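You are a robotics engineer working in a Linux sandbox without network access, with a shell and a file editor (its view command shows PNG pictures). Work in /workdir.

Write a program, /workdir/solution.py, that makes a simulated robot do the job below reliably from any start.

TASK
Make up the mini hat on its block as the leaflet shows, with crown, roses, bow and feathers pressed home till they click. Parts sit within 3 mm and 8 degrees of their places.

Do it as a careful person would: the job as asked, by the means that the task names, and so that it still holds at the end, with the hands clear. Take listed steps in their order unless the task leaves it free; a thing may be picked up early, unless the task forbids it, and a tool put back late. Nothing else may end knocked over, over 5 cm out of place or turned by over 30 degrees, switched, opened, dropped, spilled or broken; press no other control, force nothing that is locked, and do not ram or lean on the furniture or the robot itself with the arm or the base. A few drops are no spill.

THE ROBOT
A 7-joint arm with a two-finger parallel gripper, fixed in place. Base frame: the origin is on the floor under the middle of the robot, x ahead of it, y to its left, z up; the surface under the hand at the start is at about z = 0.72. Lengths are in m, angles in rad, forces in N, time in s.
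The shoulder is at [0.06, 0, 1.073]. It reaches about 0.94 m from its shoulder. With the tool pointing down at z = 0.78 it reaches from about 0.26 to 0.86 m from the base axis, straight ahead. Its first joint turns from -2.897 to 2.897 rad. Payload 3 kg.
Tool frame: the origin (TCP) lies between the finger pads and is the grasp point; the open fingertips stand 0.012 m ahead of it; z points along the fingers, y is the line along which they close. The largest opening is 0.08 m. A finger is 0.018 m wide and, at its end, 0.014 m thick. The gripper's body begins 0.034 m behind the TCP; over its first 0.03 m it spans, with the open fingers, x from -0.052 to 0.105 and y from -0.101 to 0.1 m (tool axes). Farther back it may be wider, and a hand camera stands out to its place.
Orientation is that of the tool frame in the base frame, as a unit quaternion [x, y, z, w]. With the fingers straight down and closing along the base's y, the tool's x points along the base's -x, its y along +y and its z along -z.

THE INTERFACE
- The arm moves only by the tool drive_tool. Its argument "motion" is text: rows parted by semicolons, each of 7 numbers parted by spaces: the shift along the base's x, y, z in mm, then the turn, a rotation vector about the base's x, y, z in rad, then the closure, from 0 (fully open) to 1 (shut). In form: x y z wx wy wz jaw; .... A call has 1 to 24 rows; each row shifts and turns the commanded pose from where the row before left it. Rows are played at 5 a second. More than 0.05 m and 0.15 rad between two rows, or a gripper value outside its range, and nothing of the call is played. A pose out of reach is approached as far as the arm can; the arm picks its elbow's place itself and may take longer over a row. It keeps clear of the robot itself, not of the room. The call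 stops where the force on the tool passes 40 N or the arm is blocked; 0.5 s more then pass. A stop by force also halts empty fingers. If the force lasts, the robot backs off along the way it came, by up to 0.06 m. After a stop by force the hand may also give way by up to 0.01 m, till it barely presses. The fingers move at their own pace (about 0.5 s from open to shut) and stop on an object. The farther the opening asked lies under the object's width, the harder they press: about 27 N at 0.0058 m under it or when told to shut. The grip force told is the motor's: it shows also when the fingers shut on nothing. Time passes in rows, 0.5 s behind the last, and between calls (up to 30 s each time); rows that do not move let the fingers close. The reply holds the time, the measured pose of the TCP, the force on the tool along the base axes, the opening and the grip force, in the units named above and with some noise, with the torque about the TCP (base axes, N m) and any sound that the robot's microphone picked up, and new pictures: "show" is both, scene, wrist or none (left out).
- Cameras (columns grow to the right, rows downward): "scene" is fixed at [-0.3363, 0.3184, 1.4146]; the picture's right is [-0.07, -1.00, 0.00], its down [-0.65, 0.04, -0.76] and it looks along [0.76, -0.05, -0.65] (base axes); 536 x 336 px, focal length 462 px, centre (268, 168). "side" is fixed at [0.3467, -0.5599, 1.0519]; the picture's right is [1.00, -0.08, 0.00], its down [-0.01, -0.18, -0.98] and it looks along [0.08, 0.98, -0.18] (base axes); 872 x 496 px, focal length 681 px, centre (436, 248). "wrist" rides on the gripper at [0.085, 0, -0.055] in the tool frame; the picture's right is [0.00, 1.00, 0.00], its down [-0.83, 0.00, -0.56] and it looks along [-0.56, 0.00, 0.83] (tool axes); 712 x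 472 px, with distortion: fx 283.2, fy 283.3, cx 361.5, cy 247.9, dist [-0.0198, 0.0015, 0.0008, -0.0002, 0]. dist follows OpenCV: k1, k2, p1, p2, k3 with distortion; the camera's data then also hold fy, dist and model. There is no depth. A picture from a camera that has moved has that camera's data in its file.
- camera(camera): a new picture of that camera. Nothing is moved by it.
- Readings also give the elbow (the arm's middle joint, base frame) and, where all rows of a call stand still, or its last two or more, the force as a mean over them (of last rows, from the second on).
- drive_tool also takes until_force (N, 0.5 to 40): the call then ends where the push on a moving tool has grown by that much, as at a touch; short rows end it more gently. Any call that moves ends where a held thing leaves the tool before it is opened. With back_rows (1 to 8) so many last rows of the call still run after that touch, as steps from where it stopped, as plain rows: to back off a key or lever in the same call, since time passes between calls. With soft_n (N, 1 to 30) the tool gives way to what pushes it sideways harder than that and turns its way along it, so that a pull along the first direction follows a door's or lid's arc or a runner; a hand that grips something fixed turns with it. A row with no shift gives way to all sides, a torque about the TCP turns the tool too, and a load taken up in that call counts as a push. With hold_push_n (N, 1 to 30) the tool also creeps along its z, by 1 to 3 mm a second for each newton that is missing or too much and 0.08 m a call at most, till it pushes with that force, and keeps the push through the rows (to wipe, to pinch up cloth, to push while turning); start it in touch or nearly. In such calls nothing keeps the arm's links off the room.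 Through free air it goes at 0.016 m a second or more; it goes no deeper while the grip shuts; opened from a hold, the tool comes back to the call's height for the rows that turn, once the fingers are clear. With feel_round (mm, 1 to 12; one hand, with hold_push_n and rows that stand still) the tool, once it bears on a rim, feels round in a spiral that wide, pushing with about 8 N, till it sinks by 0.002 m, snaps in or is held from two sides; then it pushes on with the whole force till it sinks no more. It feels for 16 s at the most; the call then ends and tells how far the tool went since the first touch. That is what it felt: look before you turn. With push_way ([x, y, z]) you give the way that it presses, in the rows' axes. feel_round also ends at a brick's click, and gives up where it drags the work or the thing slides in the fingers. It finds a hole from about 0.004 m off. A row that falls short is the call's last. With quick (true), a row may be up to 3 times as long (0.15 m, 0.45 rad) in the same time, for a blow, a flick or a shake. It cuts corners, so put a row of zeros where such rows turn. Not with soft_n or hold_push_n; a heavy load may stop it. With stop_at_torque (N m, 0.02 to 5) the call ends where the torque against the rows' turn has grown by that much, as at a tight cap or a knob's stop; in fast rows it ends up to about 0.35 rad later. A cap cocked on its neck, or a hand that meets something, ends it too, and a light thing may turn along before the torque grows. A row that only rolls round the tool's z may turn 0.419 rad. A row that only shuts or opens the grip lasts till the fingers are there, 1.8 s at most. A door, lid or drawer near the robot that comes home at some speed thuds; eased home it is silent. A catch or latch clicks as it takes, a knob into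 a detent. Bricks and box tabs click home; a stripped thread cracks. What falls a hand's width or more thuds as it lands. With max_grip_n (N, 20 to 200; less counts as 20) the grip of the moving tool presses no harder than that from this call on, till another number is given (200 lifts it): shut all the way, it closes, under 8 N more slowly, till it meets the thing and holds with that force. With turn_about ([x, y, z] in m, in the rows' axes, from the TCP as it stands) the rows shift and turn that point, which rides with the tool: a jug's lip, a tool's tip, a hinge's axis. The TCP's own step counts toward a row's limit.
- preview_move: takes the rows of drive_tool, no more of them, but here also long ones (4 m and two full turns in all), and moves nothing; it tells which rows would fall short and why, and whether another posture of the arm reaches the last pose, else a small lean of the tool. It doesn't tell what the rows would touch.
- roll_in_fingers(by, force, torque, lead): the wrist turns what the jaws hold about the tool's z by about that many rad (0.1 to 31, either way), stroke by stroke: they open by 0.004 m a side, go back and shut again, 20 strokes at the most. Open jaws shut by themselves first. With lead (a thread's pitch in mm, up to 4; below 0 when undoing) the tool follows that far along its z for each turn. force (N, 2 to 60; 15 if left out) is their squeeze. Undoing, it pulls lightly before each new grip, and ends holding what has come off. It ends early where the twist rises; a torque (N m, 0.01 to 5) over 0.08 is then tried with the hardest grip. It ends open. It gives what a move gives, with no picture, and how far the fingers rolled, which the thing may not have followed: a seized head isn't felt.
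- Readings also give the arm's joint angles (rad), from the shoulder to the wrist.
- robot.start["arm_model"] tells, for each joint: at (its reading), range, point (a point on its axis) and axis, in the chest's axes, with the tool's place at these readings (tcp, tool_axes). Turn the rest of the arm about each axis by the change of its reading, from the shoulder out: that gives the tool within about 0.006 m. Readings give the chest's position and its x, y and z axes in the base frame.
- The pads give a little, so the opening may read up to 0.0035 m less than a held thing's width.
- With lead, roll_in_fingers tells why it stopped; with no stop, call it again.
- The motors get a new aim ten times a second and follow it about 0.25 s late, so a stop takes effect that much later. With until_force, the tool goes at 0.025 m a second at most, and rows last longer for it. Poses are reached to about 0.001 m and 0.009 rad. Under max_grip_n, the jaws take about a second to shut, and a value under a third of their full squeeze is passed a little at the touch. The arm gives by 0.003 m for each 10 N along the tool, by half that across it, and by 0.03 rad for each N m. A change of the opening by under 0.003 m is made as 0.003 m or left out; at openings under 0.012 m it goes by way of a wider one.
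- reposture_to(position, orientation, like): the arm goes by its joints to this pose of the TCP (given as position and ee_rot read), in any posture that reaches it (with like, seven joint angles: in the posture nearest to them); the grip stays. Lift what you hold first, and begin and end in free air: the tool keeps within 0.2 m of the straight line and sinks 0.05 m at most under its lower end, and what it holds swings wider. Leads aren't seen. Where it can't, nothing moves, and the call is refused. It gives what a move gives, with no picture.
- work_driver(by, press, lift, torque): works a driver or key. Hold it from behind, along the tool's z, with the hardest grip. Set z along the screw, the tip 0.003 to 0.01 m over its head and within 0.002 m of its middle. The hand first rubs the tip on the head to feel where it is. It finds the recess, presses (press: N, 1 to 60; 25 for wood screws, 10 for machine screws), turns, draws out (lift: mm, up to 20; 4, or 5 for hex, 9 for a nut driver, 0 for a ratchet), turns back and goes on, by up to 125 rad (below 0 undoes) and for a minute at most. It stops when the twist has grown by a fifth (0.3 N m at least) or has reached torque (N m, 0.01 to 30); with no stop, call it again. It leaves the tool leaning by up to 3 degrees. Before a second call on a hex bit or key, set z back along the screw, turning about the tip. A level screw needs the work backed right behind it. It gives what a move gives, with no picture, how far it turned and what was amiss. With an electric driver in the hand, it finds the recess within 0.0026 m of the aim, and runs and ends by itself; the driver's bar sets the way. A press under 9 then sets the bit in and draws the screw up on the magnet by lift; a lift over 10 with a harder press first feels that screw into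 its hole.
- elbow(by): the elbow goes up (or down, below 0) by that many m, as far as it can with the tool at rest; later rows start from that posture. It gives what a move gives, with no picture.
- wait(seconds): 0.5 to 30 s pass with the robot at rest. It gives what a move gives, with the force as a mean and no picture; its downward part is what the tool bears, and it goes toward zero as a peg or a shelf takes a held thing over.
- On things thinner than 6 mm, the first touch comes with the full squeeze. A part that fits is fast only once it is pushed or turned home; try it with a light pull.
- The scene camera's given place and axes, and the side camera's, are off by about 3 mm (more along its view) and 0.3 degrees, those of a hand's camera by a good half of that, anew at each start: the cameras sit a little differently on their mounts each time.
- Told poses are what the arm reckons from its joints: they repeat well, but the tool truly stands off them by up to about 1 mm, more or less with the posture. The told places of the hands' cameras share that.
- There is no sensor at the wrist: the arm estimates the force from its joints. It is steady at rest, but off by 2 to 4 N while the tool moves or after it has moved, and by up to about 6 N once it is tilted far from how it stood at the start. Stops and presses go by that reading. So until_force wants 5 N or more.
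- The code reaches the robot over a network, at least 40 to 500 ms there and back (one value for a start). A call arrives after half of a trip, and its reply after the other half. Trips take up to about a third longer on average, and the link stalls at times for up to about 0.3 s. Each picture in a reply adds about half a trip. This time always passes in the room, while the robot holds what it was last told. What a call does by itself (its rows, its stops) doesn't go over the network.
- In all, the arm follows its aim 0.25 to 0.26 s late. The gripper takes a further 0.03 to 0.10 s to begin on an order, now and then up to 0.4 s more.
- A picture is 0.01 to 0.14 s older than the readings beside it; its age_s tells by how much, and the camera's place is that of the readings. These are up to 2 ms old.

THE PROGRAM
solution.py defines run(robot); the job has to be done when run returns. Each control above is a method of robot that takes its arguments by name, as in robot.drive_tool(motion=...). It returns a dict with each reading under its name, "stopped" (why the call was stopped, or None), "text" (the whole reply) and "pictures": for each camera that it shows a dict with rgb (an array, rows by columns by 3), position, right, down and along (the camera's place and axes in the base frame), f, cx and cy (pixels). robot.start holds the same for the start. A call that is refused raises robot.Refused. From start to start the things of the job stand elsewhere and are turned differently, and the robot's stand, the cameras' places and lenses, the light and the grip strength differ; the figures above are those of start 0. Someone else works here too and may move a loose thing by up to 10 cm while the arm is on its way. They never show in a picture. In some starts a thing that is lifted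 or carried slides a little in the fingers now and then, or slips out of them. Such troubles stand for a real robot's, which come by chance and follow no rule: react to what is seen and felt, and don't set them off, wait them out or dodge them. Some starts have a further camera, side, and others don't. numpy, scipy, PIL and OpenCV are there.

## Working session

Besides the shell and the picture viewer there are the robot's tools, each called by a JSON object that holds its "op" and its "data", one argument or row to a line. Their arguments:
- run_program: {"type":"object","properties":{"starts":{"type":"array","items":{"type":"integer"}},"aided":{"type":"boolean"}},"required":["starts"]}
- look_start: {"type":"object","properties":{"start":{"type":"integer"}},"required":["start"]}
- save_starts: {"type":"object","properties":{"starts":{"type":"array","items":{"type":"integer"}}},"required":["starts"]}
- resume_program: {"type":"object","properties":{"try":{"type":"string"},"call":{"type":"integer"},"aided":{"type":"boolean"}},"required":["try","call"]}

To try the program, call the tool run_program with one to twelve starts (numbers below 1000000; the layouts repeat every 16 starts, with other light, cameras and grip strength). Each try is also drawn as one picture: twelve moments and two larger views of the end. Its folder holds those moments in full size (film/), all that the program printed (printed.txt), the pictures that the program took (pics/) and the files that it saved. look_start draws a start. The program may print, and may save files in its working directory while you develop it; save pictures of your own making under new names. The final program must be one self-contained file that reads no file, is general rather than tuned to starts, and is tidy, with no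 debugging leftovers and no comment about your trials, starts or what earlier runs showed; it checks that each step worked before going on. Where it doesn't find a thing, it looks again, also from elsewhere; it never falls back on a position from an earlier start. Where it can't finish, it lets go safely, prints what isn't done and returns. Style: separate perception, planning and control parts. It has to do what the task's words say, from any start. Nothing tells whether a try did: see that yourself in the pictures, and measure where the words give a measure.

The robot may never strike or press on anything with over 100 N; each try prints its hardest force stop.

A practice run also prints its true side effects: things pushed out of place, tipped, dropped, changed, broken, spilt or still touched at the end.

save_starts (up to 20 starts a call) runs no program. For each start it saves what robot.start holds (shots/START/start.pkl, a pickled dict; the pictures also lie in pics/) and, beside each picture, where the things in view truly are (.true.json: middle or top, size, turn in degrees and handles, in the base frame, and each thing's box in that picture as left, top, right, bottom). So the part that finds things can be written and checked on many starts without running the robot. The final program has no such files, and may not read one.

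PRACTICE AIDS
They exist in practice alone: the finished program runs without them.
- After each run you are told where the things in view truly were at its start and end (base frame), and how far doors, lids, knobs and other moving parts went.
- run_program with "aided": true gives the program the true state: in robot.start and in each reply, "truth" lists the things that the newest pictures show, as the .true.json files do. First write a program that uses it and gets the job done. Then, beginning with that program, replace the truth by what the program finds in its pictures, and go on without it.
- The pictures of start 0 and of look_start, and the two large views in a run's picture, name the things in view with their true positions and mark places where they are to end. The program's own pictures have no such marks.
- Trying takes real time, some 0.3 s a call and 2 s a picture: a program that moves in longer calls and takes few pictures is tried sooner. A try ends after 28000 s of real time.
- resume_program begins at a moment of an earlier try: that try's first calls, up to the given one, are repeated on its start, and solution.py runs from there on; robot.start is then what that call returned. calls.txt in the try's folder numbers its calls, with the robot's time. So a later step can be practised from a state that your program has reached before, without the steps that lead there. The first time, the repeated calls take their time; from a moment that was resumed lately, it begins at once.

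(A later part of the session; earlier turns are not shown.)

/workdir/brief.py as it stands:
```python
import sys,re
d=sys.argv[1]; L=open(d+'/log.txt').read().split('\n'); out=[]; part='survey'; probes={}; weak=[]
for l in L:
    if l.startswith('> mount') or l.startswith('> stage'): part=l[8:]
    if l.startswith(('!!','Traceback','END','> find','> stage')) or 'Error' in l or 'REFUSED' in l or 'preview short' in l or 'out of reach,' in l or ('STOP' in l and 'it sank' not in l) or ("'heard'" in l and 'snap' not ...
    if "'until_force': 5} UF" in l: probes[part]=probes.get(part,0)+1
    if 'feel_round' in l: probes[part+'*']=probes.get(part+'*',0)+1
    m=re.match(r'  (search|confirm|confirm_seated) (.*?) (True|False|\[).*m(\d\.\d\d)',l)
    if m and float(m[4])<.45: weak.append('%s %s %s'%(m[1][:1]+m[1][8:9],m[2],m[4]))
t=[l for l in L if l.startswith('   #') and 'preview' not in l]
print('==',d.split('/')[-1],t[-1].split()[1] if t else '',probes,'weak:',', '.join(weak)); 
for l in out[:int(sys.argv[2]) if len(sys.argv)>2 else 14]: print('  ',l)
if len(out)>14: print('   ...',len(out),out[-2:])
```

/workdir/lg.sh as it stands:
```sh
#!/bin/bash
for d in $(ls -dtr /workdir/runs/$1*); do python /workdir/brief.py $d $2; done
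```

{"op": "run_program", "data": {
  "starts": [64,65,67,70,72,73],
  "aided": true
}}

```text
start 64: the program ran to its end; ended at 559 s after 342 calls; force stops 0; side effects: none; picture: runs/039_start64/film.png
truly, at the start (base frame, m): hat block middle [0.374, 0.213, 0.749], turned -43.0 degrees; straw hat brim middle [0.195, 0.391, 0.729], turned -80.0 degrees; hat band middle [0.275, 0.565, 0.726], turned 63.0 degrees; pearl hatpin middle [0.4, 0.526, 0.725], turned -23.0 degrees; straw hat crown middle [0.53, 0.323, 0.743], turned -170.0 degrees; hat feather middle [0.645, 0.272, 0.799], turned -43.0 degrees; hat rose middle [0.562, 0.104, 0.769], turned -43.0 degrees; hat rose middle [0.559, 0.189, 0.769], turned -43.0 degrees; hat rose middle [0.518, 0.145, 0.769], turned -43.0 degrees; hat bow middle [0.603, 0.148, 0.768], turned -43.0 degrees; hat feather middle [0.689, 0.232, 0.799], turned -43.0 degrees
truly, at the end (base frame, m): hat block middle [0.374, 0.213, 0.749], turned -43.0 degrees; straw hat brim middle [0.374, 0.212, 0.757], turned 48.0 degrees; hat band middle [0.374, 0.212, 0.759], turned -9.0 degrees; pearl hatpin middle [0.374, 0.212, 0.79], turned -115.0 degrees; straw hat crown middle [0.374, 0.212, 0.775], turned 133.0 degrees; hat feather middle [0.385, 0.269, 0.798], turned 48.0 degrees; hat rose middle [0.35, 0.166, 0.767], turned 48.0 degrees; hat rose middle [0.394, 0.164, 0.767], turned 48.0 degrees; hat rose middle [0.423, 0.197, 0.767], turned 49.0 degrees; hat bow middle [0.417, 0.24, 0.766], turned -131.0 degrees; hat feather middle [0.328, 0.206, 0.798], turned 48.0 degrees; trimmings block middle [0.6, 0.191, 0.742], turned -43.0 degrees; mini hat leaflet middle [0.579, 0.536, 0.853], turned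 -45.0 degrees
band: it slipped out of the fingers
The hat is made up.

start 65: the program ran to its end; ended at 579 s after 317 calls; force stops 0; side effects: none; picture: runs/039_start65/film.png
truly, at the start (base frame, m): hat block middle [0.425, 0.431, 0.749], turned -3.0 degrees; straw hat brim middle [0.207, 0.518, 0.729], turned 65.0 degrees; hat band middle [0.282, 0.736, 0.726], turned -78.0 degrees; pearl hatpin middle [0.376, 0.264, 0.725], turned 114.0 degrees; straw hat crown middle [0.309, 0.311, 0.743], turned 33.0 degrees; hat feather middle [0.617, 0.365, 0.799], turned -46.0 degrees; hat rose middle [0.523, 0.202, 0.769], turned -46.0 degrees; hat rose middle [0.525, 0.287, 0.769], turned -46.0 degrees; hat rose middle [0.482, 0.246, 0.769], turned -46.0 degrees; hat bow middle [0.566, 0.244, 0.768], turned -46.0 degrees; hat feather middle [0.658, 0.322, 0.799], turned -46.0 degrees; trimmings block middle [0.567, 0.286, 0.742], turned -46.0 degrees; mini hat leaflet middle [0.559, 0.621, 0.853], turned -46.0 degrees
truly, at the end (base frame, m): hat block middle [0.425, 0.431, 0.749], turned -3.0 degrees; straw hat brim middle [0.425, 0.43, 0.757], turned 50.0 degrees; hat band middle [0.424, 0.43, 0.759], turned -163.0 degrees; pearl hatpin middle [0.425, 0.431, 0.79], turned -146.0 degrees; straw hat crown middle [0.425, 0.43, 0.775], turned 113.0 degrees; hat feather middle [0.379, 0.423, 0.798], turned 49.0 degrees; hat rose middle [0.403, 0.383, 0.767], turned 50.0 degrees; hat rose middle [0.447, 0.383, 0.767], turned 50.0 degrees; hat rose middle [0.475, 0.417, 0.767], turned 50.0 degrees; hat bow middle [0.467, 0.46, 0.766], turned -131.0 degrees; hat feather middle [0.434, 0.488, 0.798], turned 50.0 degrees; mini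 hat leaflet middle [0.559, 0.621, 0.853], turned -46.0 degrees; trimmings block middle [0.567, 0.286, 0.742], turned -46.0 degrees
The hat is made up.

start 67: the program ran to its end; ended at 488 s after 301 calls; force stops 0; side effects: none; picture: runs/039_start67/film.png
truly, at the start (base frame, m): hat block middle [0.446, 0.291, 0.749], turned 160.0 degrees; straw hat brim middle [0.158, 0.485, 0.729], turned 160.0 degrees; hat band middle [0.28, 0.34, 0.726], turned -177.0 degrees; pearl hatpin middle [0.54, 0.381, 0.725], turned 144.0 degrees; straw hat crown middle [0.344, 0.442, 0.743], turned -11.0 degrees; hat feather middle [0.607, 0.245, 0.799], turned -42.0 degrees; hat rose middle [0.527, 0.076, 0.769], turned -42.0 degrees; hat rose middle [0.522, 0.16, 0.769], turned -42.0 degrees; hat rose middle [0.482, 0.115, 0.769], turned -42.0 degrees; hat bow middle [0.567, 0.12, 0.768], turned -42.0 degrees; hat feather middle [0.652, 0.205, 0.799], turned -42.0 degrees; trimmings block middle [0.564, 0.163, 0.742], turned -42.0 degrees; mini hat leaflet middle [0.596, 0.532, 0.853], turned -45.0 degrees
truly, at the end (base frame, m): hat block middle [0.446, 0.291, 0.749], turned 160.0 degrees; straw hat brim middle [0.447, 0.291, 0.757], turned 38.0 degrees; hat band middle [0.446, 0.292, 0.759], turned 101.0 degrees; pearl hatpin middle [0.447, 0.292, 0.79], turned -144.0 degrees; straw hat crown middle [0.447, 0.291, 0.775], turned -63.0 degrees; hat feather middle [0.4, 0.293, 0.798], turned 38.0 degrees; hat rose middle [0.415, 0.25, 0.767], turned 37.0 degrees; hat rose middle [0.458, 0.241, 0.767], turned 38.0 degrees; hat rose middle [0.493, 0.268, 0.767], turned 38.0 degrees; hat bow middle [0.495, 0.312, 0.766], turned -142.0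 degrees; hat feather middle [0.468, 0.346, 0.798], turned 38.0 degrees; trimmings block middle [0.565, 0.163, 0.742], turned -42.0 degrees; mini hat leaflet middle [0.596, 0.532, 0.853], turned -45.0 degrees
The hat is made up.

start 70: the program ran to its end; ended at 499 s after 312 calls; force stops 0; side effects: none; picture: runs/039_start70/film.png
truly, at the start (base frame, m): hat block middle [0.457, -0.017, 0.749], turned 89.0 degrees; straw hat brim middle [0.483, 0.339, 0.729], turned 60.0 degrees; hat band middle [0.658, 0.221, 0.726], turned -73.0 degrees; pearl hatpin middle [0.673, 0.005, 0.725], turned 5.0 degrees; straw hat crown middle [0.629, 0.115, 0.743], turned -92.0 degrees; hat feather middle [0.672, -0.139, 0.799], turned -78.0 degrees; hat rose middle [0.507, -0.228, 0.769], turned -78.0 degrees; hat rose middle [0.554, -0.157, 0.769], turned -78.0 degrees; hat rose middle [0.495, -0.169, 0.769], turned -78.0 degrees; hat bow middle [0.566, -0.215, 0.768], turned -78.0 degrees; hat feather middle [0.685, -0.198, 0.799], turned -78.0 degrees; trimmings block middle [0.589, -0.18, 0.742], turned -78.0 degrees; mini hat leaflet middle [0.843, 0.04, 0.853], turned -91.0 degrees
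truly, at the end (base frame, m): hat block middle [0.457, -0.017, 0.749], turned 89.0 degrees; straw hat brim middle [0.457, -0.018, 0.757], turned 13.0 degrees; hat band middle [0.457, -0.018, 0.759], turned -90.0 degrees; pearl hatpin middle [0.457, -0.018, 0.79], turned -140.0 degrees; straw hat crown middle [0.457, -0.018, 0.775], turned -125.0 degrees; hat feather middle [0.416, 0.004, 0.798], turned 12.0 degrees; hat rose middle [0.411, -0.042, 0.767], turned 13.0 degrees; hat rose middle [0.446, -0.068, 0.767], turned 13.0 degrees; hat rose middle [0.489, -0.059, 0.767], turned 12.0 degrees; hat bow middle [0.509, -0.02, 0.766], turned -167.0 degrees; hat feather middle [0.499, 0.022, 0.798], turned 12.0 degrees; trimmings block middle [0.588, -0.18, 0.742], turned -78.0 degrees; mini hat leaflet middle [0.843, 0.04, 0.853], turned -91.0 degrees
The hat is made up.

start 72: the program ran to its end; ended at 526 s after 298 calls; force stops 0; side effects: none; picture: runs/039_start72/film.png
truly, at the start (base frame, m): hat block middle [0.429, 0.314, 0.749], turned -166.0 degrees; straw hat brim middle [0.212, 0.423, 0.729], turned 31.0 degrees; hat band middle [0.293, 0.715, 0.726], turned 165.0 degrees; pearl hatpin middle [0.474, 0.095, 0.725], turned -122.0 degrees; straw hat crown middle [0.342, 0.529, 0.743], turned -64.0 degrees; hat feather middle [0.66, 0.312, 0.799], turned -53.0 degrees; hat rose middle [0.549, 0.161, 0.769], turned -53.0 degrees; hat rose middle [0.561, 0.245, 0.769], turned -53.0 degrees; hat rose middle [0.513, 0.209, 0.769], turned -53.0 degrees; hat bow middle [0.597, 0.197, 0.768], turned -53.0 degrees; hat feather middle [0.697, 0.264, 0.799], turned -53.0 degrees; trimmings block middle [0.603, 0.239, 0.742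], turned -53.0 degrees; mini hat leaflet middle [0.615, 0.575, 0.853], turned -45.0 degrees
truly, at the end (base frame, m): hat block middle [0.429, 0.314, 0.749], turned -166.0 degrees; straw hat brim middle [0.428, 0.315, 0.757], turned 40.0 degrees; hat band middle [0.428, 0.315, 0.759], turned 86.0 degrees; pearl hatpin middle [0.428, 0.316, 0.79], turned -107.0 degrees; straw hat crown middle [0.428, 0.315, 0.775], turned -99.0 degrees; hat feather middle [0.447, 0.37, 0.798], turned 41.0 degrees; hat rose middle [0.399, 0.272, 0.767], turned 40.0 degrees; hat rose middle [0.442, 0.265, 0.767], turned 40.0 degrees; hat rose middle [0.475, 0.293, 0.767], turned 40.0 degrees; hat bow middle [0.475, 0.337, 0.766], turned -140.0 degrees; hat feather middle [0.382, 0.315, 0.798], turned 40.0 degrees; trimmings block middle [0.603, 0.239, 0.742], turned -53.0 degrees; mini hat leaflet middle [0.615, 0.575, 0.853], turned -45.0 degrees
The hat is made up.

start 73: the program ran to its end; ended at 453 s after 313 calls; force stops 0; side effects: none; picture: runs/039_start73/film.png
truly, at the start (base frame, m): hat block middle [0.089, 0.654, 0.749], turned -180.0 degrees; straw hat brim middle [-0.104, 0.616, 0.729], turned -28.0 degrees; hat band middle [0.102, 0.529, 0.726], turned 131.0 degrees; pearl hatpin middle [0.337, 0.795, 0.725], turned 66.0 degrees; straw hat crown middle [0.206, 0.559, 0.743], turned 66.0 degrees; hat feather middle [0.297, 0.697, 0.799], turned 13.0 degrees; hat rose middle [0.389, 0.534, 0.769], turned 13.0 degrees; hat rose middle [0.317, 0.579, 0.769], turned 13.0 degrees; hat rose middle [0.331, 0.52, 0.769], turned 13.0 degrees; hat bow middle [0.376, 0.592, 0.768], turned 13.0 degrees; hat feather middle [0.355,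 0.711, 0.799], turned 13.0 degrees; little balloon middle [-0.31, 0.565, 0.763], turned 0.0 degrees; little balloon middle [-0.31, 0.625, 0.763], turned 0.0 degrees; brass pole middle [-0.372, 0.565, 0.788], turned 0.0 degrees; little balloon middle [-0.31, 0.685, 0.763], turned 0.0 degrees; brass pole middle [-0.372, 0.625, 0.788], turned 0.0 degrees
truly, at the end (base frame, m): hat block middle [0.089, 0.654, 0.749], turned -180.0 degrees; straw hat brim middle [0.089, 0.654, 0.757], turned 44.0 degrees; hat band middle [0.089, 0.654, 0.759], turned 84.0 degrees; pearl hatpin middle [0.089, 0.654, 0.79], turned -104.0 degrees; straw hat crown middle [0.089, 0.654, 0.775], turned 124.0 degrees; hat feather middle [0.043, 0.652, 0.798], turned 44.0 degrees; hat rose middle [0.062, 0.61, 0.767], turned 43.0 degrees; hat rose middle [0.106, 0.605, 0.767], turned 43.0 degrees; hat rose middle [0.138, 0.635, 0.767], turned 43.0 degrees; hat bow middle [0.135, 0.679, 0.766], turned -137.0 degrees; hat feather middle [0.104, 0.71, 0.798], turned 45.0 degrees; mini hat leaflet middle [0.144, 0.938, 0.853], turned 3.0 degrees; trimmings block middle [0.339, 0.615, 0.742], turned 13.0 degrees
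The hat is made up.
```

```bash
cd /workdir && ls && wc -l src/*.py && cat mk.sh && ./lg.sh 039 | head -80
```

```text
__pycache__
base.py
brief.py
dev.py
dump.py
ed.py
geo.py
lg.sh
mk.sh
mont.py
par.sh
pics
runs
sh.py
shots
solution.py
src
start0
tmp
   129 src/00_head.py
   174 src/10_models.py
   184 src/20_views.py
   118 src/30_fit.py
   323 src/40_search.py
   309 src/50_plan.py
   106 src/60_control.py
   334 src/70_job.py
    20 src/t_body.py
    34 src/t_dev.py
     9 src/t_hand.py
    10 src/t_jam.py
    22 src/t_near.py
    18 src/t_phys1.py
    22 src/t_phys2.py
    18 src/t_phys3.py
    13 src/t_phys4.py
    22 src/t_pin5.py
    14 src/t_post.py
    21 src/t_reach.py
    23 src/t_reach2.py
     8 src/t_stuck.py
    19 src/t_stuck2.py
    21 src/t_survey.py
    81 src/z_trace.py
  2052 total
#!/bin/bash
cd /workdir; cat src/[0-9]*.py > solution.py; [ "$1" = clean ] || cat src/z_trace.py >> solution.py; python -m py_compile solution.py
== 039_start73 453s {} weak: c right feather 0.34, c pin 0.25, cs pin 0.43
   #4 preview short: row 2, 3, 4 (row 2: the arm would meet the robot's body; short by 0.022 m and 0.262 rad; another posture of the arm reaches the last pose)
   #5 preview short: row 4 (row 4: the arm would meet the robot's body; short by 0.003 m and 0.07 rad; another posture of the arm reaches the last pose)
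   REFUSED reposture_to it found no way there; nothing moved
   REFUSED reposture_to it found no way there; nothing moved
   REFUSED reposture_to it found no way there; nothing moved
   REFUSED reposture_to it found no way there; nothing moved
   REFUSED reposture_to it found no way there; nothing moved
   #47 preview short: row 1 (row 1: the arm would meet the robot's body; short by 0.118 m and 0.227 rad; another posture of the arm reaches the last pose)
   REFUSED reposture_to it found no way there; nothing moved
   REFUSED reposture_to it found no way there; nothing moved
   REFUSED reposture_to it found no way there; nothing moved
   REFUSED reposture_to it found no way there; nothing moved
   REFUSED reposture_to it found no way there; nothing moved
   > stage pin
   ... 17 ['!! The hat is made up.', 'END cpu 65s views 61 calls 313']
== 039_start67 488s {'bow': 1} weak: 
   > stage pin
   !! The hat is made up.
   END cpu 74s views 61 calls 301
== 039_start70 499s {} weak: c brim 0.44, cs pin 0.38
   > stage pin
   !! The hat is made up.
   END cpu 78s views 64 calls 312
== 039_start72 526s {} weak: cs pin 0.42
   > stage pin
   !! The hat is made up.
   END cpu 75s views 61 calls 298
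== 039_start64 559s {'yellow rose': 1, 'left feather': 1} weak: c band 0.00, c right feather 0.41, cs pin 0.44
   > find band
   #149 248s [174.8 574.4 836.3 y41 l0] g0.0 q0.21   STOP stopped in row 3: the held thing left the tool; the commanded pose is now the measured one
   !! band: it slipped out of the fingers
   > find band
   !! The hat is made up.
   END cpu 59s views 68 calls 342
== 039_start65 579s {'yellow rose': 8} weak: c left feather 0.43, cs pin 0.39
   > stage pin
   !! The hat is made up.
   END cpu 82s views 61 calls 317
```

```bash
cd /workdir && cat src/00_head.py src/10_models.py src/20_views.py
```

```text
"""Makes up the mini hat on its block, in the order of the leaflet.

Sections: poses and part models, perception, planning, control, the job.
Lengths are in m, angles in rad, poses are 4x4 matrices in the base frame.
"""
import copy
from contextlib import suppress
from dataclasses import dataclass, field

import cv2
import numpy as np
from scipy.ndimage import gaussian_filter1d, minimum_filter1d
from scipy.spatial import ConvexHull, cKDTree
from scipy.spatial.transform import Rotation

MM = 0.001
DEG = np.pi / 180
TABLE_Z = 0.72
UP = np.array([0.0, 0.0, 1.0])
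SHOULDER = np.array([0.06, 0.0, 1.073])
FINGERS_DOWN = np.diag([-1.0, 1.0, -1.0])


class Trouble(Exception):
    """A step did not work out."""


class Missed(Trouble):
    """The held part has not gone into its place."""


class Hopeless(Exception):
    """Trying again would not help."""


# ======================================================================================
# Poses
# ======================================================================================

def turn(vector):
    return Rotation.from_rotvec(vector).as_matrix()


def rotvec(matrix):
    return Rotation.from_matrix(matrix).as_rotvec()


def pose(position=(0, 0, 0), axes=None):
    result = np.eye(4)
    result[:3, 3] = position
    if axes is not None:
        result[:3, :3] = axes
    return result


def upright(position, yaw=0.0):
    return pose(position, turn(UP * yaw))


def inverse(frame):
    return pose(-frame[:3, 3] @ frame[:3, :3], frame[:3, :3].T)


def apply(frame, points):
    return np.asarray(points) @ frame[:3, :3].T + frame[:3, 3]


def shifted(frame, shift):
    return pose(frame[:3, 3] + shift, frame[:3, :3])


def unit(vector):
    return vector / np.maximum(np.linalg.norm(vector, axis=-1, keepdims=True), 1e-12)


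def heading(angle):
    return np.array([np.cos(angle), np.sin(angle), 0.0])


def wrap(angle, low=-np.pi):
    return (angle - low) % (2 * np.pi) + low


def swing(start, end):
    """Rotation vector of the shortest turn from one direction to another."""
    normal = np.cross(start, end)
    return unit(normal) * np.arctan2(np.linalg.norm(normal), start @ end)


def near(frame, other, distance, angle):
    return (np.linalg.norm((frame - other)[:3, 3]) < distance
            and np.linalg.norm(rotvec(frame[:3, :3] @ other[:3, :3].T)) < angle)


def yaw_of(frame):
    axes = turn(swing(frame[:3, 2], UP)) @ frame[:3, :3]
    return np.arctan2(axes[1, 0], axes[0, 0])


def tilt_of(frame):
    return np.arccos(np.clip(frame[2, 2], -1, 1))


def bearing(point):
    """Direction from the shoulder to a point, seen from above."""
    return np.arctan2(point[1] - SHOULDER[1], point[0] - SHOULDER[0])


def tool_axes(yaw, lean=(0, 0, 0)):
    """Fingers down, turned by yaw about the vertical, then leaned by a rotation vector."""
    return turn(lean) @ turn(UP * yaw) @ FINGERS_DOWN


def tool_angles(tool):
    """Inverse of tool_axes; the yaw is unwrapped to the range that the last joint covers."""
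    lean = swing(-UP, tool[:3, 2])
    axes = turn(-lean) @ tool[:3, :3] @ FINGERS_DOWN
    outward = bearing(tool[:3, 3])
    return outward + wrap(np.arctan2(axes[1, 0], axes[0, 0]) - outward, -2.355), lean


def glide(start, end, step, turn_step=0.135):
    """Tool poses after start up to end: a straight line that turns the way the wrist can."""
    (yaw0, lean0), (yaw1, lean1) = tool_angles(start), tool_angles(end)
    shift = end[:3, 3] - start[:3, 3]
    angle = np.hypot(yaw1 - yaw0, np.linalg.norm(lean1 - lean0))
    count = int(max(1, np.ceil(np.linalg.norm(shift) / step), np.ceil(angle / turn_step)))
    return [pose(start[:3, 3] + shift * s, tool_axes(yaw0 + (yaw1 - yaw0) * s, lean0 + (lean1 - lean0) * s))
            for s in np.arange(1, count + 1) / count]


# ======================================================================================
# Shapes of the parts and of the hand (given in mm, kept in m)
# ======================================================================================

class Piece:
    """A convex solid of one colour."""

    def __init__(self, colour, corners):
        self.colour = colour
        self.corners = np.array(corners, float) * MM
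        self.hull = ConvexHull(self.corners)
        self.planes = np.unique(self.hull.equations.round(6), axis=0)
        self.middle = self.corners.mean(0)
        self.radius = np.linalg.norm(self.corners - self.middle, axis=1).max()

    def entry(self, eye, ends, grow=0.0):
        """Share of the way from eye to each end at which the ray enters; inf where it misses."""
        result = np.full(len(ends), np.inf)
        near = np.linalg.norm(np.cross(unit(ends - eye), self.middle - eye), axis=1) < self.radius + 2 * grow
        height = self.planes[:, :3] @ eye + self.planes[:, 3] - grow
        rate = (ends[near] - eye) @ self.planes[:, :3].T + 1e-15
        crossing = -height / rate
        enter = np.where(rate < 0, crossing, 0).max(1)
        result[near] = np.where(enter < np.where(rate > 0, crossing, np.inf).min(1), enter, np.inf)
        return result

    def skin(self, spacing):
        """Points spread over the surface."""
        faces = self.corners[self.hull.simplices]
        areas = np.linalg.norm(np.cross(faces[:, 1] - faces[:, 0], faces[:, 2] - faces[:, 0]), axis=1) / 2
        faces = np.repeat(faces, np.ceil(5 * areas / spacing ** 2).astype(int), axis=0)
        weights = np.random.default_rng(0).dirichlet((1, 1, 1), len(faces))
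        return np.vstack([self.corners, np.einsum('ij,ijk->ik', weights, faces)])


@dataclass
class Handle:
    """A place where the fingers can close on a part."""
    middle: tuple
    width: float
    step: int = 15      # degrees between the closing lines that it offers; 180 on flat faces
    skew: int = 0       # for a part that lies on its side: degrees by which the closing line is off square to it
    slant: int = 0      # degrees by which the fingers had better be pitched
    cost: float = 0.0

    def __post_init__(self):
        self.middle, self.width = np.array(self.middle) * MM, self.width * MM


@dataclass(eq=False)
class Part:
    name: str
    pieces: list
    rings: list = field(default_factory=list)   # circles on top faces: x, y, z, radius
    handles: list = field(default_factory=list)
    rests: tuple = (0,)                         # ways of lying on the table: lean of z in degrees
    rest_axis: tuple = (0, 1, 0)                # the axis that it leans about
    period: float = 0.0                         # turn about z that leaves it unchanged; 0 if round
    lead: float = 0.0                           # how far it travels into or onto its seat
    drop: float = 0.0                           # how much of that it slides by its own weight
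    clicks: bool = False

    def __post_init__(self):
        self.corners = np.vstack([piece.corners for piece in self.pieces])
        self.middle = (self.corners.min(0) + self.corners.max(0)) / 2
        self.radius = np.linalg.norm(self.corners - self.middle, axis=1).max()
        spacing = 2.5 * MM if self.radius < 0.06 else 4 * MM
        self.skin = thinned(np.vstack([piece.skin(spacing) for piece in self.pieces]), spacing)


def thinned(points, spacing):
    """The first point of each cell of a grid."""
    return points[np.unique(np.floor(points / spacing), axis=0, return_index=True)[1]]


def circle(x, y, z, radius, count):
    angles = np.arange(count) * 2 * np.pi / count
    return np.c_[x + radius * np.cos(angles), y + radius * np.sin(angles), np.full(count, z)]


def lathe(colour, profile, x=0.0, y=0.0):
    sides = int(np.clip(8 * np.sqrt(max(radius for radius, _ in profile)), 12, 72))
    return Piece(colour, np.vstack([circle(x, y, z, radius, sides) for radius, z in profile]))


def box(colour, xs, ys, zs):
    return Piece(colour, [(x, y, z) for x in xs for y in ys for z in zs])


def tube(colour, inner, outer, height, count=24):
    angles = np.arange(count + 1) * 2 * np.pi / count
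    return [Piece(colour, [heading(a) * r + UP * z for a in ends for r in (inner, outer) for z in (0, height)])
            for ends in zip(angles, angles[1:])]


def stem():
    return lathe('green', [(1.2, -9), (1.8, -8), (1.8, 0)])


def make_rose(colour):
    bloom = lathe(colour, [(8.5, 3.5), (12.6, 7), (13.7, 14), (11.3, 16.8), (4.5, 19)])
    return Part(colour + ' rose', [bloom, lathe('green', [(4.5, 0), (5, 3.5)]), stem()],
                handles=[Handle((0, 0, 11), 27)], rests=(), lead=9 * MM, clicks=True)


def make_bow():
    sections = [(4, 2.9, 4.8, 12.4), (14, 5.5, 2.5, 16.6), (16.6, 4, 4.1, 16.1)]
    wings = [Piece('blue', [(side * x, y, z) for x, half, *zs in sections for y in (-half, half) for z in zs])
             for side in (-1, 1)]
    knot = lathe('blue', [(4, 0), (5.6, 3), (5.6, 13), (4, 16.3)])
    return Part('bow', [knot, *wings, stem()], handles=[Handle((0, 0, 9), 12, 180)], rests=(), period=np.pi, lead=9 * MM, clicks=True)


def make_feather(name):
    blades = [[(-2.5, 16), (2.2, 16), (-6.5, 30), (6.5, 30), (-8.2, 48), (13.6, 48)],
              [(-8.2, 48), (13.6, 48), (-6.3, 64), (20, 64), (0.7, 73), (22.8, 73), (8.7, 78), (21, 78), (16.5, 79.3)]]
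    vane = [Piece('vane', [(x, y, z) for x, z in blade for y in (-0.2, 0.2)]) for blade in blades]
    ferrule = lathe('brass', [(5.5, 0), (5.5, 11.5), (5.2, 14.3), (3, 16.2)])
    return Part(name, [ferrule, *vane, stem()], handles=[Handle((3, 0, 52), 3, 180), Handle((5, 0, 62), 3, 180, cost=0.4)],
                rests=(), period=2 * np.pi, lead=9 * MM, clicks=True)


SOCKETS = {name: heading(angle * DEG)[:2] * 52 for name, angle in (
    ('red rose', 195), ('pink rose', 245), ('yellow rose', 295), ('bow', 345),
    ('left feather', 145), ('right feather', 35))}
RACK_HOLES = [(x, y, 44) for x in (-30, 30) for y in (-90, -30, 30, 90)]

BLOCK = Part('block', [lathe('brown', [(62, 20.7), (62, 28)]), lathe('black', [(61.5, 0), (61.5, 8.4)]),
                       lathe('brown', [(17.5, 28), (17.5, 49), (12.5, 58)])], rings=[(0, 0, 58.1, 3.28)])
RACK = Part('rack', [box('wood', (-55, 55), (-115, 115), (0, 44))], period=np.pi)
BRIM = Part('brim', [lathe('straw', [(75.3, 3.4), (75.3, 3.6)]), lathe('any', [(80, 0), (80, 3.4)]),
                     lathe('straw', [(22, 3.5), (22, 15), (20.5, 18.4)]),
                     *[lathe('green', [(5.45, 3.5), (5.45, 14.3)], *at) for at in SOCKETS.values()]],
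            rings=[(0, 0, 18.4, 18.1), *[(*at, 14.3, 2.37) for at in SOCKETS.values()]],
            handles=[Handle((0, 0, 11), 44), *[Handle((*at, 11.5), 11, cost=1.5) for at in SOCKETS.values()]], period=2 * np.pi, lead=30 * MM)
# Pads that are upright on the crown's thin wall can wedge in it, so it is held aslant.
CROWN = Part('crown', [lathe('straw', [(25.5, 0), (25.5, 42.2), (22.2, 46)])],
             rings=[(0, 0, 46.1, 4.5), (0, 0, 46.1, 2.0)], handles=[Handle((0, 0, 31), 51, slant=18)], lead=26.5 * MM, clicks=True)
BAND = Part('band', tube('purple', 26.65, 29.3, 13.3), handles=[Handle((0, 0, 7), 58.5)], lead=45 * MM)
PIN = Part('pin', [lathe('pearl', [(4, -10), (6.3, -6), (7.5, -1), (7.3, 2.5), (5.8, 6.5), (3.5, 9), (1, 10)]),
                   lathe('steel', [(0.6, -45), (1.25, -44), (1.25, -10)])],
           handles=[Handle((0, 0, 0), 15 + abs(skew) / 30, 6, skew=skew, cost=(skew / 40) ** 2)
                    for skew in (0, 20, -20, 38, -38, 52, -52, 63, -63, 72, -72, 79, -79)],
           rests=(81.5,), lead=35 * MM, drop=5 * MM)
ROSES = [make_rose(colour) for colour in ('red', 'pink', 'yellow')]
BOW = make_bow()
FEATHERS = [make_feather(name) for name in ('left feather', 'right feather')]
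TRIMMINGS = [*ROSES, BOW, *FEATHERS]


def seat_of(part):
    """The thing that a part goes on, and the part's pose there."""
    if part is BRIM:
        return BLOCK, pose(UP * 28 * MM)
    if part is PIN:
        return CROWN, pose(UP * 56 * MM)
    if part in TRIMMINGS:
        return BRIM, pose(np.array([*SOCKETS[part.name], 14.3]) * MM)
    return BRIM, pose(UP * (3.5 if part is CROWN else 4) * MM)


def finger_boxes(gap):
    """Lowest and highest corners of the boxes round both fingers, in tool axes."""
    inner = gap / 2 / MM
    right = [((-9.5, inner, -8), (9.5, inner + 15.5, 12.5)), ((-11, inner + 1, -34), (11, inner + 27, -8))]
    left = [((low[0], -high[1], low[2]), (high[0], -low[1], high[2])) for low, high in right]
    return np.array(right + left) * MM


BODY_BOXES = np.array([((-22, -102, -60), (22, 102, -34)), ((-29, -104, -130), (29, 104, -60)),
                       ((-52, -22, -100), (-22, 22, -47)), ((22, -17, -110), (108, 17, -48)),
                       ((-60, -60, -290), (60, 60, -110))]) * MM


# ======================================================================================
# Perception: pictures of the hand camera
# ======================================================================================

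CAMERA_PITCH = np.arctan2(85, 125)
CAMERA_MOUNT = pose((0.085, 0, -0.055), turn((0, -CAMERA_PITCH, 0)) @ turn(UP * np.pi / 2))

# Hue in the plane of log(R/G) and log(B/G) with its tolerance, least and greatest saturation.
COLOURS = {
    'brown': (-42, 10, 0.25, 0.75), 'straw': (-71, 8, 0.25, 0.8), 'wood': (-61, 6, 0.3, 1.1),
    'purple': (68, 16, 0.25, 1.3), 'blue': (128, 14, 0.3, 1.8), 'green': (-125, 20, 0.25, 1.3),
    'red': (0, 12, 0.55, 1.8), 'pink': (17, 16, 0.25, 0.62), 'yellow': (-80, 8, 0.55, 1.8),
    'brass': (-67, 7, 0.75, 2.2)}


@dataclass
class Lens:
    """What is peculiar to the hand camera: where it truly sits, and its colour cast."""
    mount: np.ndarray
    white: np.ndarray


class View:
    def __init__(self, picture, gap, lens):
        self.rgb, self.gap, self.lens = picture['rgb'], gap, lens
        axes = Rotation.from_matrix(np.array([picture[k] for k in ('right', 'down', 'along')]).T).as_matrix()
        self.tool = pose(picture['position'], axes) @ inverse(CAMERA_MOUNT)
        self.focal = np.array([picture['f'], picture.get('fy', picture['f'])])
        self.centre = np.array([picture['cx'], picture['cy']]) - 0.5
        self.distortion = picture.get('dist', np.zeros(5))
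        self.image = self.rgb.astype(np.float32)
        self.maps = {}

    @property
    def camera(self):
        return self.tool @ self.lens.mount

    def project(self, points):
        """Pixels of points; those behind the camera or far out of its field go off the picture."""
        local = apply(inverse(self.camera), points)
        depth = np.maximum(local[..., 2], 1e-4)
        x, y = np.clip(local[..., 0] / depth, -2, 2), np.clip(local[..., 1] / depth, -2, 2)
        k1, k2, p1, p2, k3 = self.distortion
        r = x * x + y * y
        gain = 1 + r * (k1 + r * (k2 + r * k3))
        bent = [x * gain + 2 * p1 * x * y + p2 * (r + 2 * x * x), y * gain + p1 * (r + 2 * y * y) + 2 * p2 * x * y]
        return np.stack(bent, -1) * self.focal + self.centre

    def pixel_rates(self, points, directions):
        """Pixels that each point moves along a direction of the picture, per m along the base axes."""
        camera = self.camera
        local = apply(inverse(camera), points)
        slope = np.sum(directions * local[:, :2], 1) / local[:, 2]
        return np.c_[directions, -slope] @ camera[:3, :3].T * (self.focal[0] / local[:, 2:])

    def free(self):
        """1 where the picture shows something else than the fingers."""
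        if 'free' not in self.maps:
            mask = np.ones(self.rgb.shape[:2], np.uint8)
            for low, high in finger_boxes(self.gap):
                corners = np.array(np.meshgrid(*zip(low - MM * np.array([1, 0, 0]), high))).reshape(3, -1).T
                self.blank(mask, apply(self.tool, corners))
            mask[int(self.project(apply(self.tool, (0.032, 0, -0.034)))[1]):] = 0
            mask[:2] = mask[-2:] = mask[:, :2] = mask[:, -2:] = 0
            self.maps['free'] = cv2.erode(mask, np.ones((3, 3))).astype(np.float32)
        return self.maps['free']

    def uncovered(self, things):
        """1 where the picture shows neither the fingers nor one of the things."""
        mask = self.free().copy()
        for part, frame in things:
            for piece in part.pieces:
                self.blank(mask, apply(frame, piece.corners))
        return mask

    def blank(self, mask, corners):
        cv2.fillConvexPoly(mask, cv2.convexHull(self.project(corners).round().astype(np.int32)), 0)

    def likeness(self, colour, pixels):
        """How well each of a table of pixels has that colour, from 0 to 1."""
        if colour not in self.maps:
            light = np.log(cv2.GaussianBlur(self.image, (0, 0), 0.9) + 4)
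            tint = light[..., ::2] - light[..., 1:2] - self.lens.white.astype(np.float32)
            saturation = np.hypot(tint[..., 0], tint[..., 1])
            if colour in COLOURS:
                hue, tolerance, least, most = COLOURS[colour]
                off = wrap(np.arctan2(tint[..., 1], tint[..., 0]) - hue * DEG) / (tolerance * DEG)
                excess = np.log((saturation + 1e-6) / np.clip(saturation, least, most)) / 0.2
                result = np.exp(-0.5 * (off ** 4 / 2 + excess ** 2))
            else:
                result = np.exp(-0.5 * (saturation / 0.2) ** 4)
            if colour == 'pearl':
                # On the grey table it stands out by being lighter; elsewhere by having no colour.
                chequer = np.indices(result.shape).sum(0) % 2 * 255
                greys = np.where(result > 0.5, light[..., 1] * 45, chequer).astype(np.uint8)
                lighter = np.maximum(light[..., 1] - cv2.medianBlur(greys, 61) / 45 - 0.04, 0)
                result *= np.minimum((lighter + np.maximum(0.4 - cv2.blur(result, (91, 91)), 0)) / 0.2, 1)
            self.maps[colour] = (result * 255).astype(np.uint8)
        return sample(self.maps[colour], pixels) / 255


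def sample(image, pixels):
    """Values of a picture at a table of pixels; 0 outside of it."""
    return cv2.remap(image, pixels.astype(np.float32), None, cv2.INTER_LINEAR)


def edge_profiles(view, pixels, normals, reach):
    """Steps along the normals through the pixels, and the change of colour per pixel at each step."""
    steps = np.arange(-reach - 2, reach + 2.01, 0.5)
    line = pixels[:, None] + normals[:, None] * steps[:, None]
    along = normals[:, None, ::-1] * (1, -1)
    colours = sum(sample(view.image, line + along * k) for k in (-1, 0, 1)) / 3
    change = 2 * gaussian_filter1d(colours, 1.3, axis=1, order=1)
    change /= colours.mean((1, 2), keepdims=True) + 15
    clear = minimum_filter1d(sample(view.free(), line), 5, axis=1)
    return steps[4:-4], change[:, 4:-4], clear[:, 4:-4]


def nearest_edges(steps, strength, reach):
    """Place and strength of the most likely edge of each profile."""
    inner = strength[:, 1:-1]
    peaks = inner * (inner >= strength[:, :-2]) * (inner > strength[:, 2:])
    best = np.argmax(np.sqrt(peaks) * np.exp(-0.5 * (steps[1:-1] / (0.7 * reach)) ** 2), axis=1)
    rows = np.arange(len(best))
    before, peak, after = (strength[rows, best + k] for k in range(3))
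    fraction = np.clip(0.5 * (before - after) / np.minimum(before - 2 * peak + after, -1e-9), -1, 1)
    return steps[best + 1] + 0.5 * fraction, peaks[rows, best]


def calibrate(picture, gap):
    """The camera's colour cast from the light fingers, and its true place from the dark pads' edges."""
    lens = Lens(CAMERA_MOUNT.copy(), np.zeros(2))
    view = View(picture, gap, lens)
    shanks = np.array([[(11, side * (gap / 2 / MM + 16 + k), -20 - k) for k in range(-4, 5)] for side in (-1, 1)])
    light = np.log(sample(cv2.blur(view.image, (5, 5)), view.project(apply(view.tool, shanks * MM))) + 4)
    lens.white = np.median(light[..., ::2] - light[..., 1:2], axis=(0, 1)) + (0.02, 0.03)

    corners = np.array([(7.83, 3.85, 10.29), (7.83, 9.85, 10.29), (10.22, 8.74, -4.98),
                        (-6.8, 7.52, -6.65), (-6.8, 2.52, -6.65)]) * MM + (0, gap / 2, 0)
    points, outward = [], []
    for side in (-1, 1):
        chain = apply(view.tool, corners * (1, side, 1))
        for start, end in zip(chain, chain[1:]):
            points.append(start + (end - start) * np.linspace(0.2, 0.8, 10)[:, None])
            across = unit(np.diff(view.project([start, end]), axis=0))[:, ::-1] * (side, -side)
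            outward.append(np.repeat(across, 10, axis=0))
    points, outward = np.vstack(points), np.vstack(outward)
    view.maps['free'] = np.ones(view.rgb.shape[:2], np.float32)
    for reach in (20, 8, 3, 2):
        steps, change, _ = edge_profiles(view, view.project(points), outward, reach)
        strength = np.maximum(change.sum(2), 0)
        rates = -view.pixel_rates(points, outward) @ view.tool[:3, :3]
        if reach > 3:
            shift = best_guess(steps, np.sqrt(strength), rates, np.full(3, reach * 0.13 * MM))
        else:
            shift = robust_step(rates, *nearest_edges(steps, strength, reach), np.full(3, 5 * MM), np.zeros(3))
        lens.mount[:3, 3] += shift
    return lens


def best_guess(steps, evidence, rates, spread):
    """Of many random small moves, the one that brings the most outline points onto edges."""
    evidence = gaussian_filter1d(evidence, max(1.5, len(steps) / 30), axis=1)
    evidence[:, [0, -1]] = evidence.mean() / 2
    generator, best = np.random.default_rng(0), np.zeros(len(spread))
    for scale in (1, 0.4, 0.15):
        moves = np.vstack([best, best + generator.normal(size=(400, len(spread))) * spread * scale])
        index = np.clip((moves @ rates.T - steps[0]) * 2 + 0.5, 0, len(steps) - 1).astype(int)
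        merit = evidence[np.arange(len(rates)), index].mean(1)
        best = moves[np.argmax(merit * (1 - 0.015 * np.sum((moves / (spread + 1e-12)) ** 2, axis=1)))]
    return best


def robust_step(rates, offsets, strength, spread, gone):
    """Least-squares move onto the edges found, held back by what is known of the pose."""
    trust = strength / (strength + 0.04) * min(1, 60 / len(rates))
    scaled, move = rates * spread, np.zeros(len(spread))
    for width in (2, 1, 0.6, 0.6):
        weights = trust / (1 + ((scaled @ move - offsets) / width) ** 2) ** 2
        normal = (scaled.T * weights) @ scaled + np.eye(len(spread))
        move = np.linalg.solve(normal, scaled.T @ (weights * offsets) - gone / (spread + 1e-12))
    return move * spread
```

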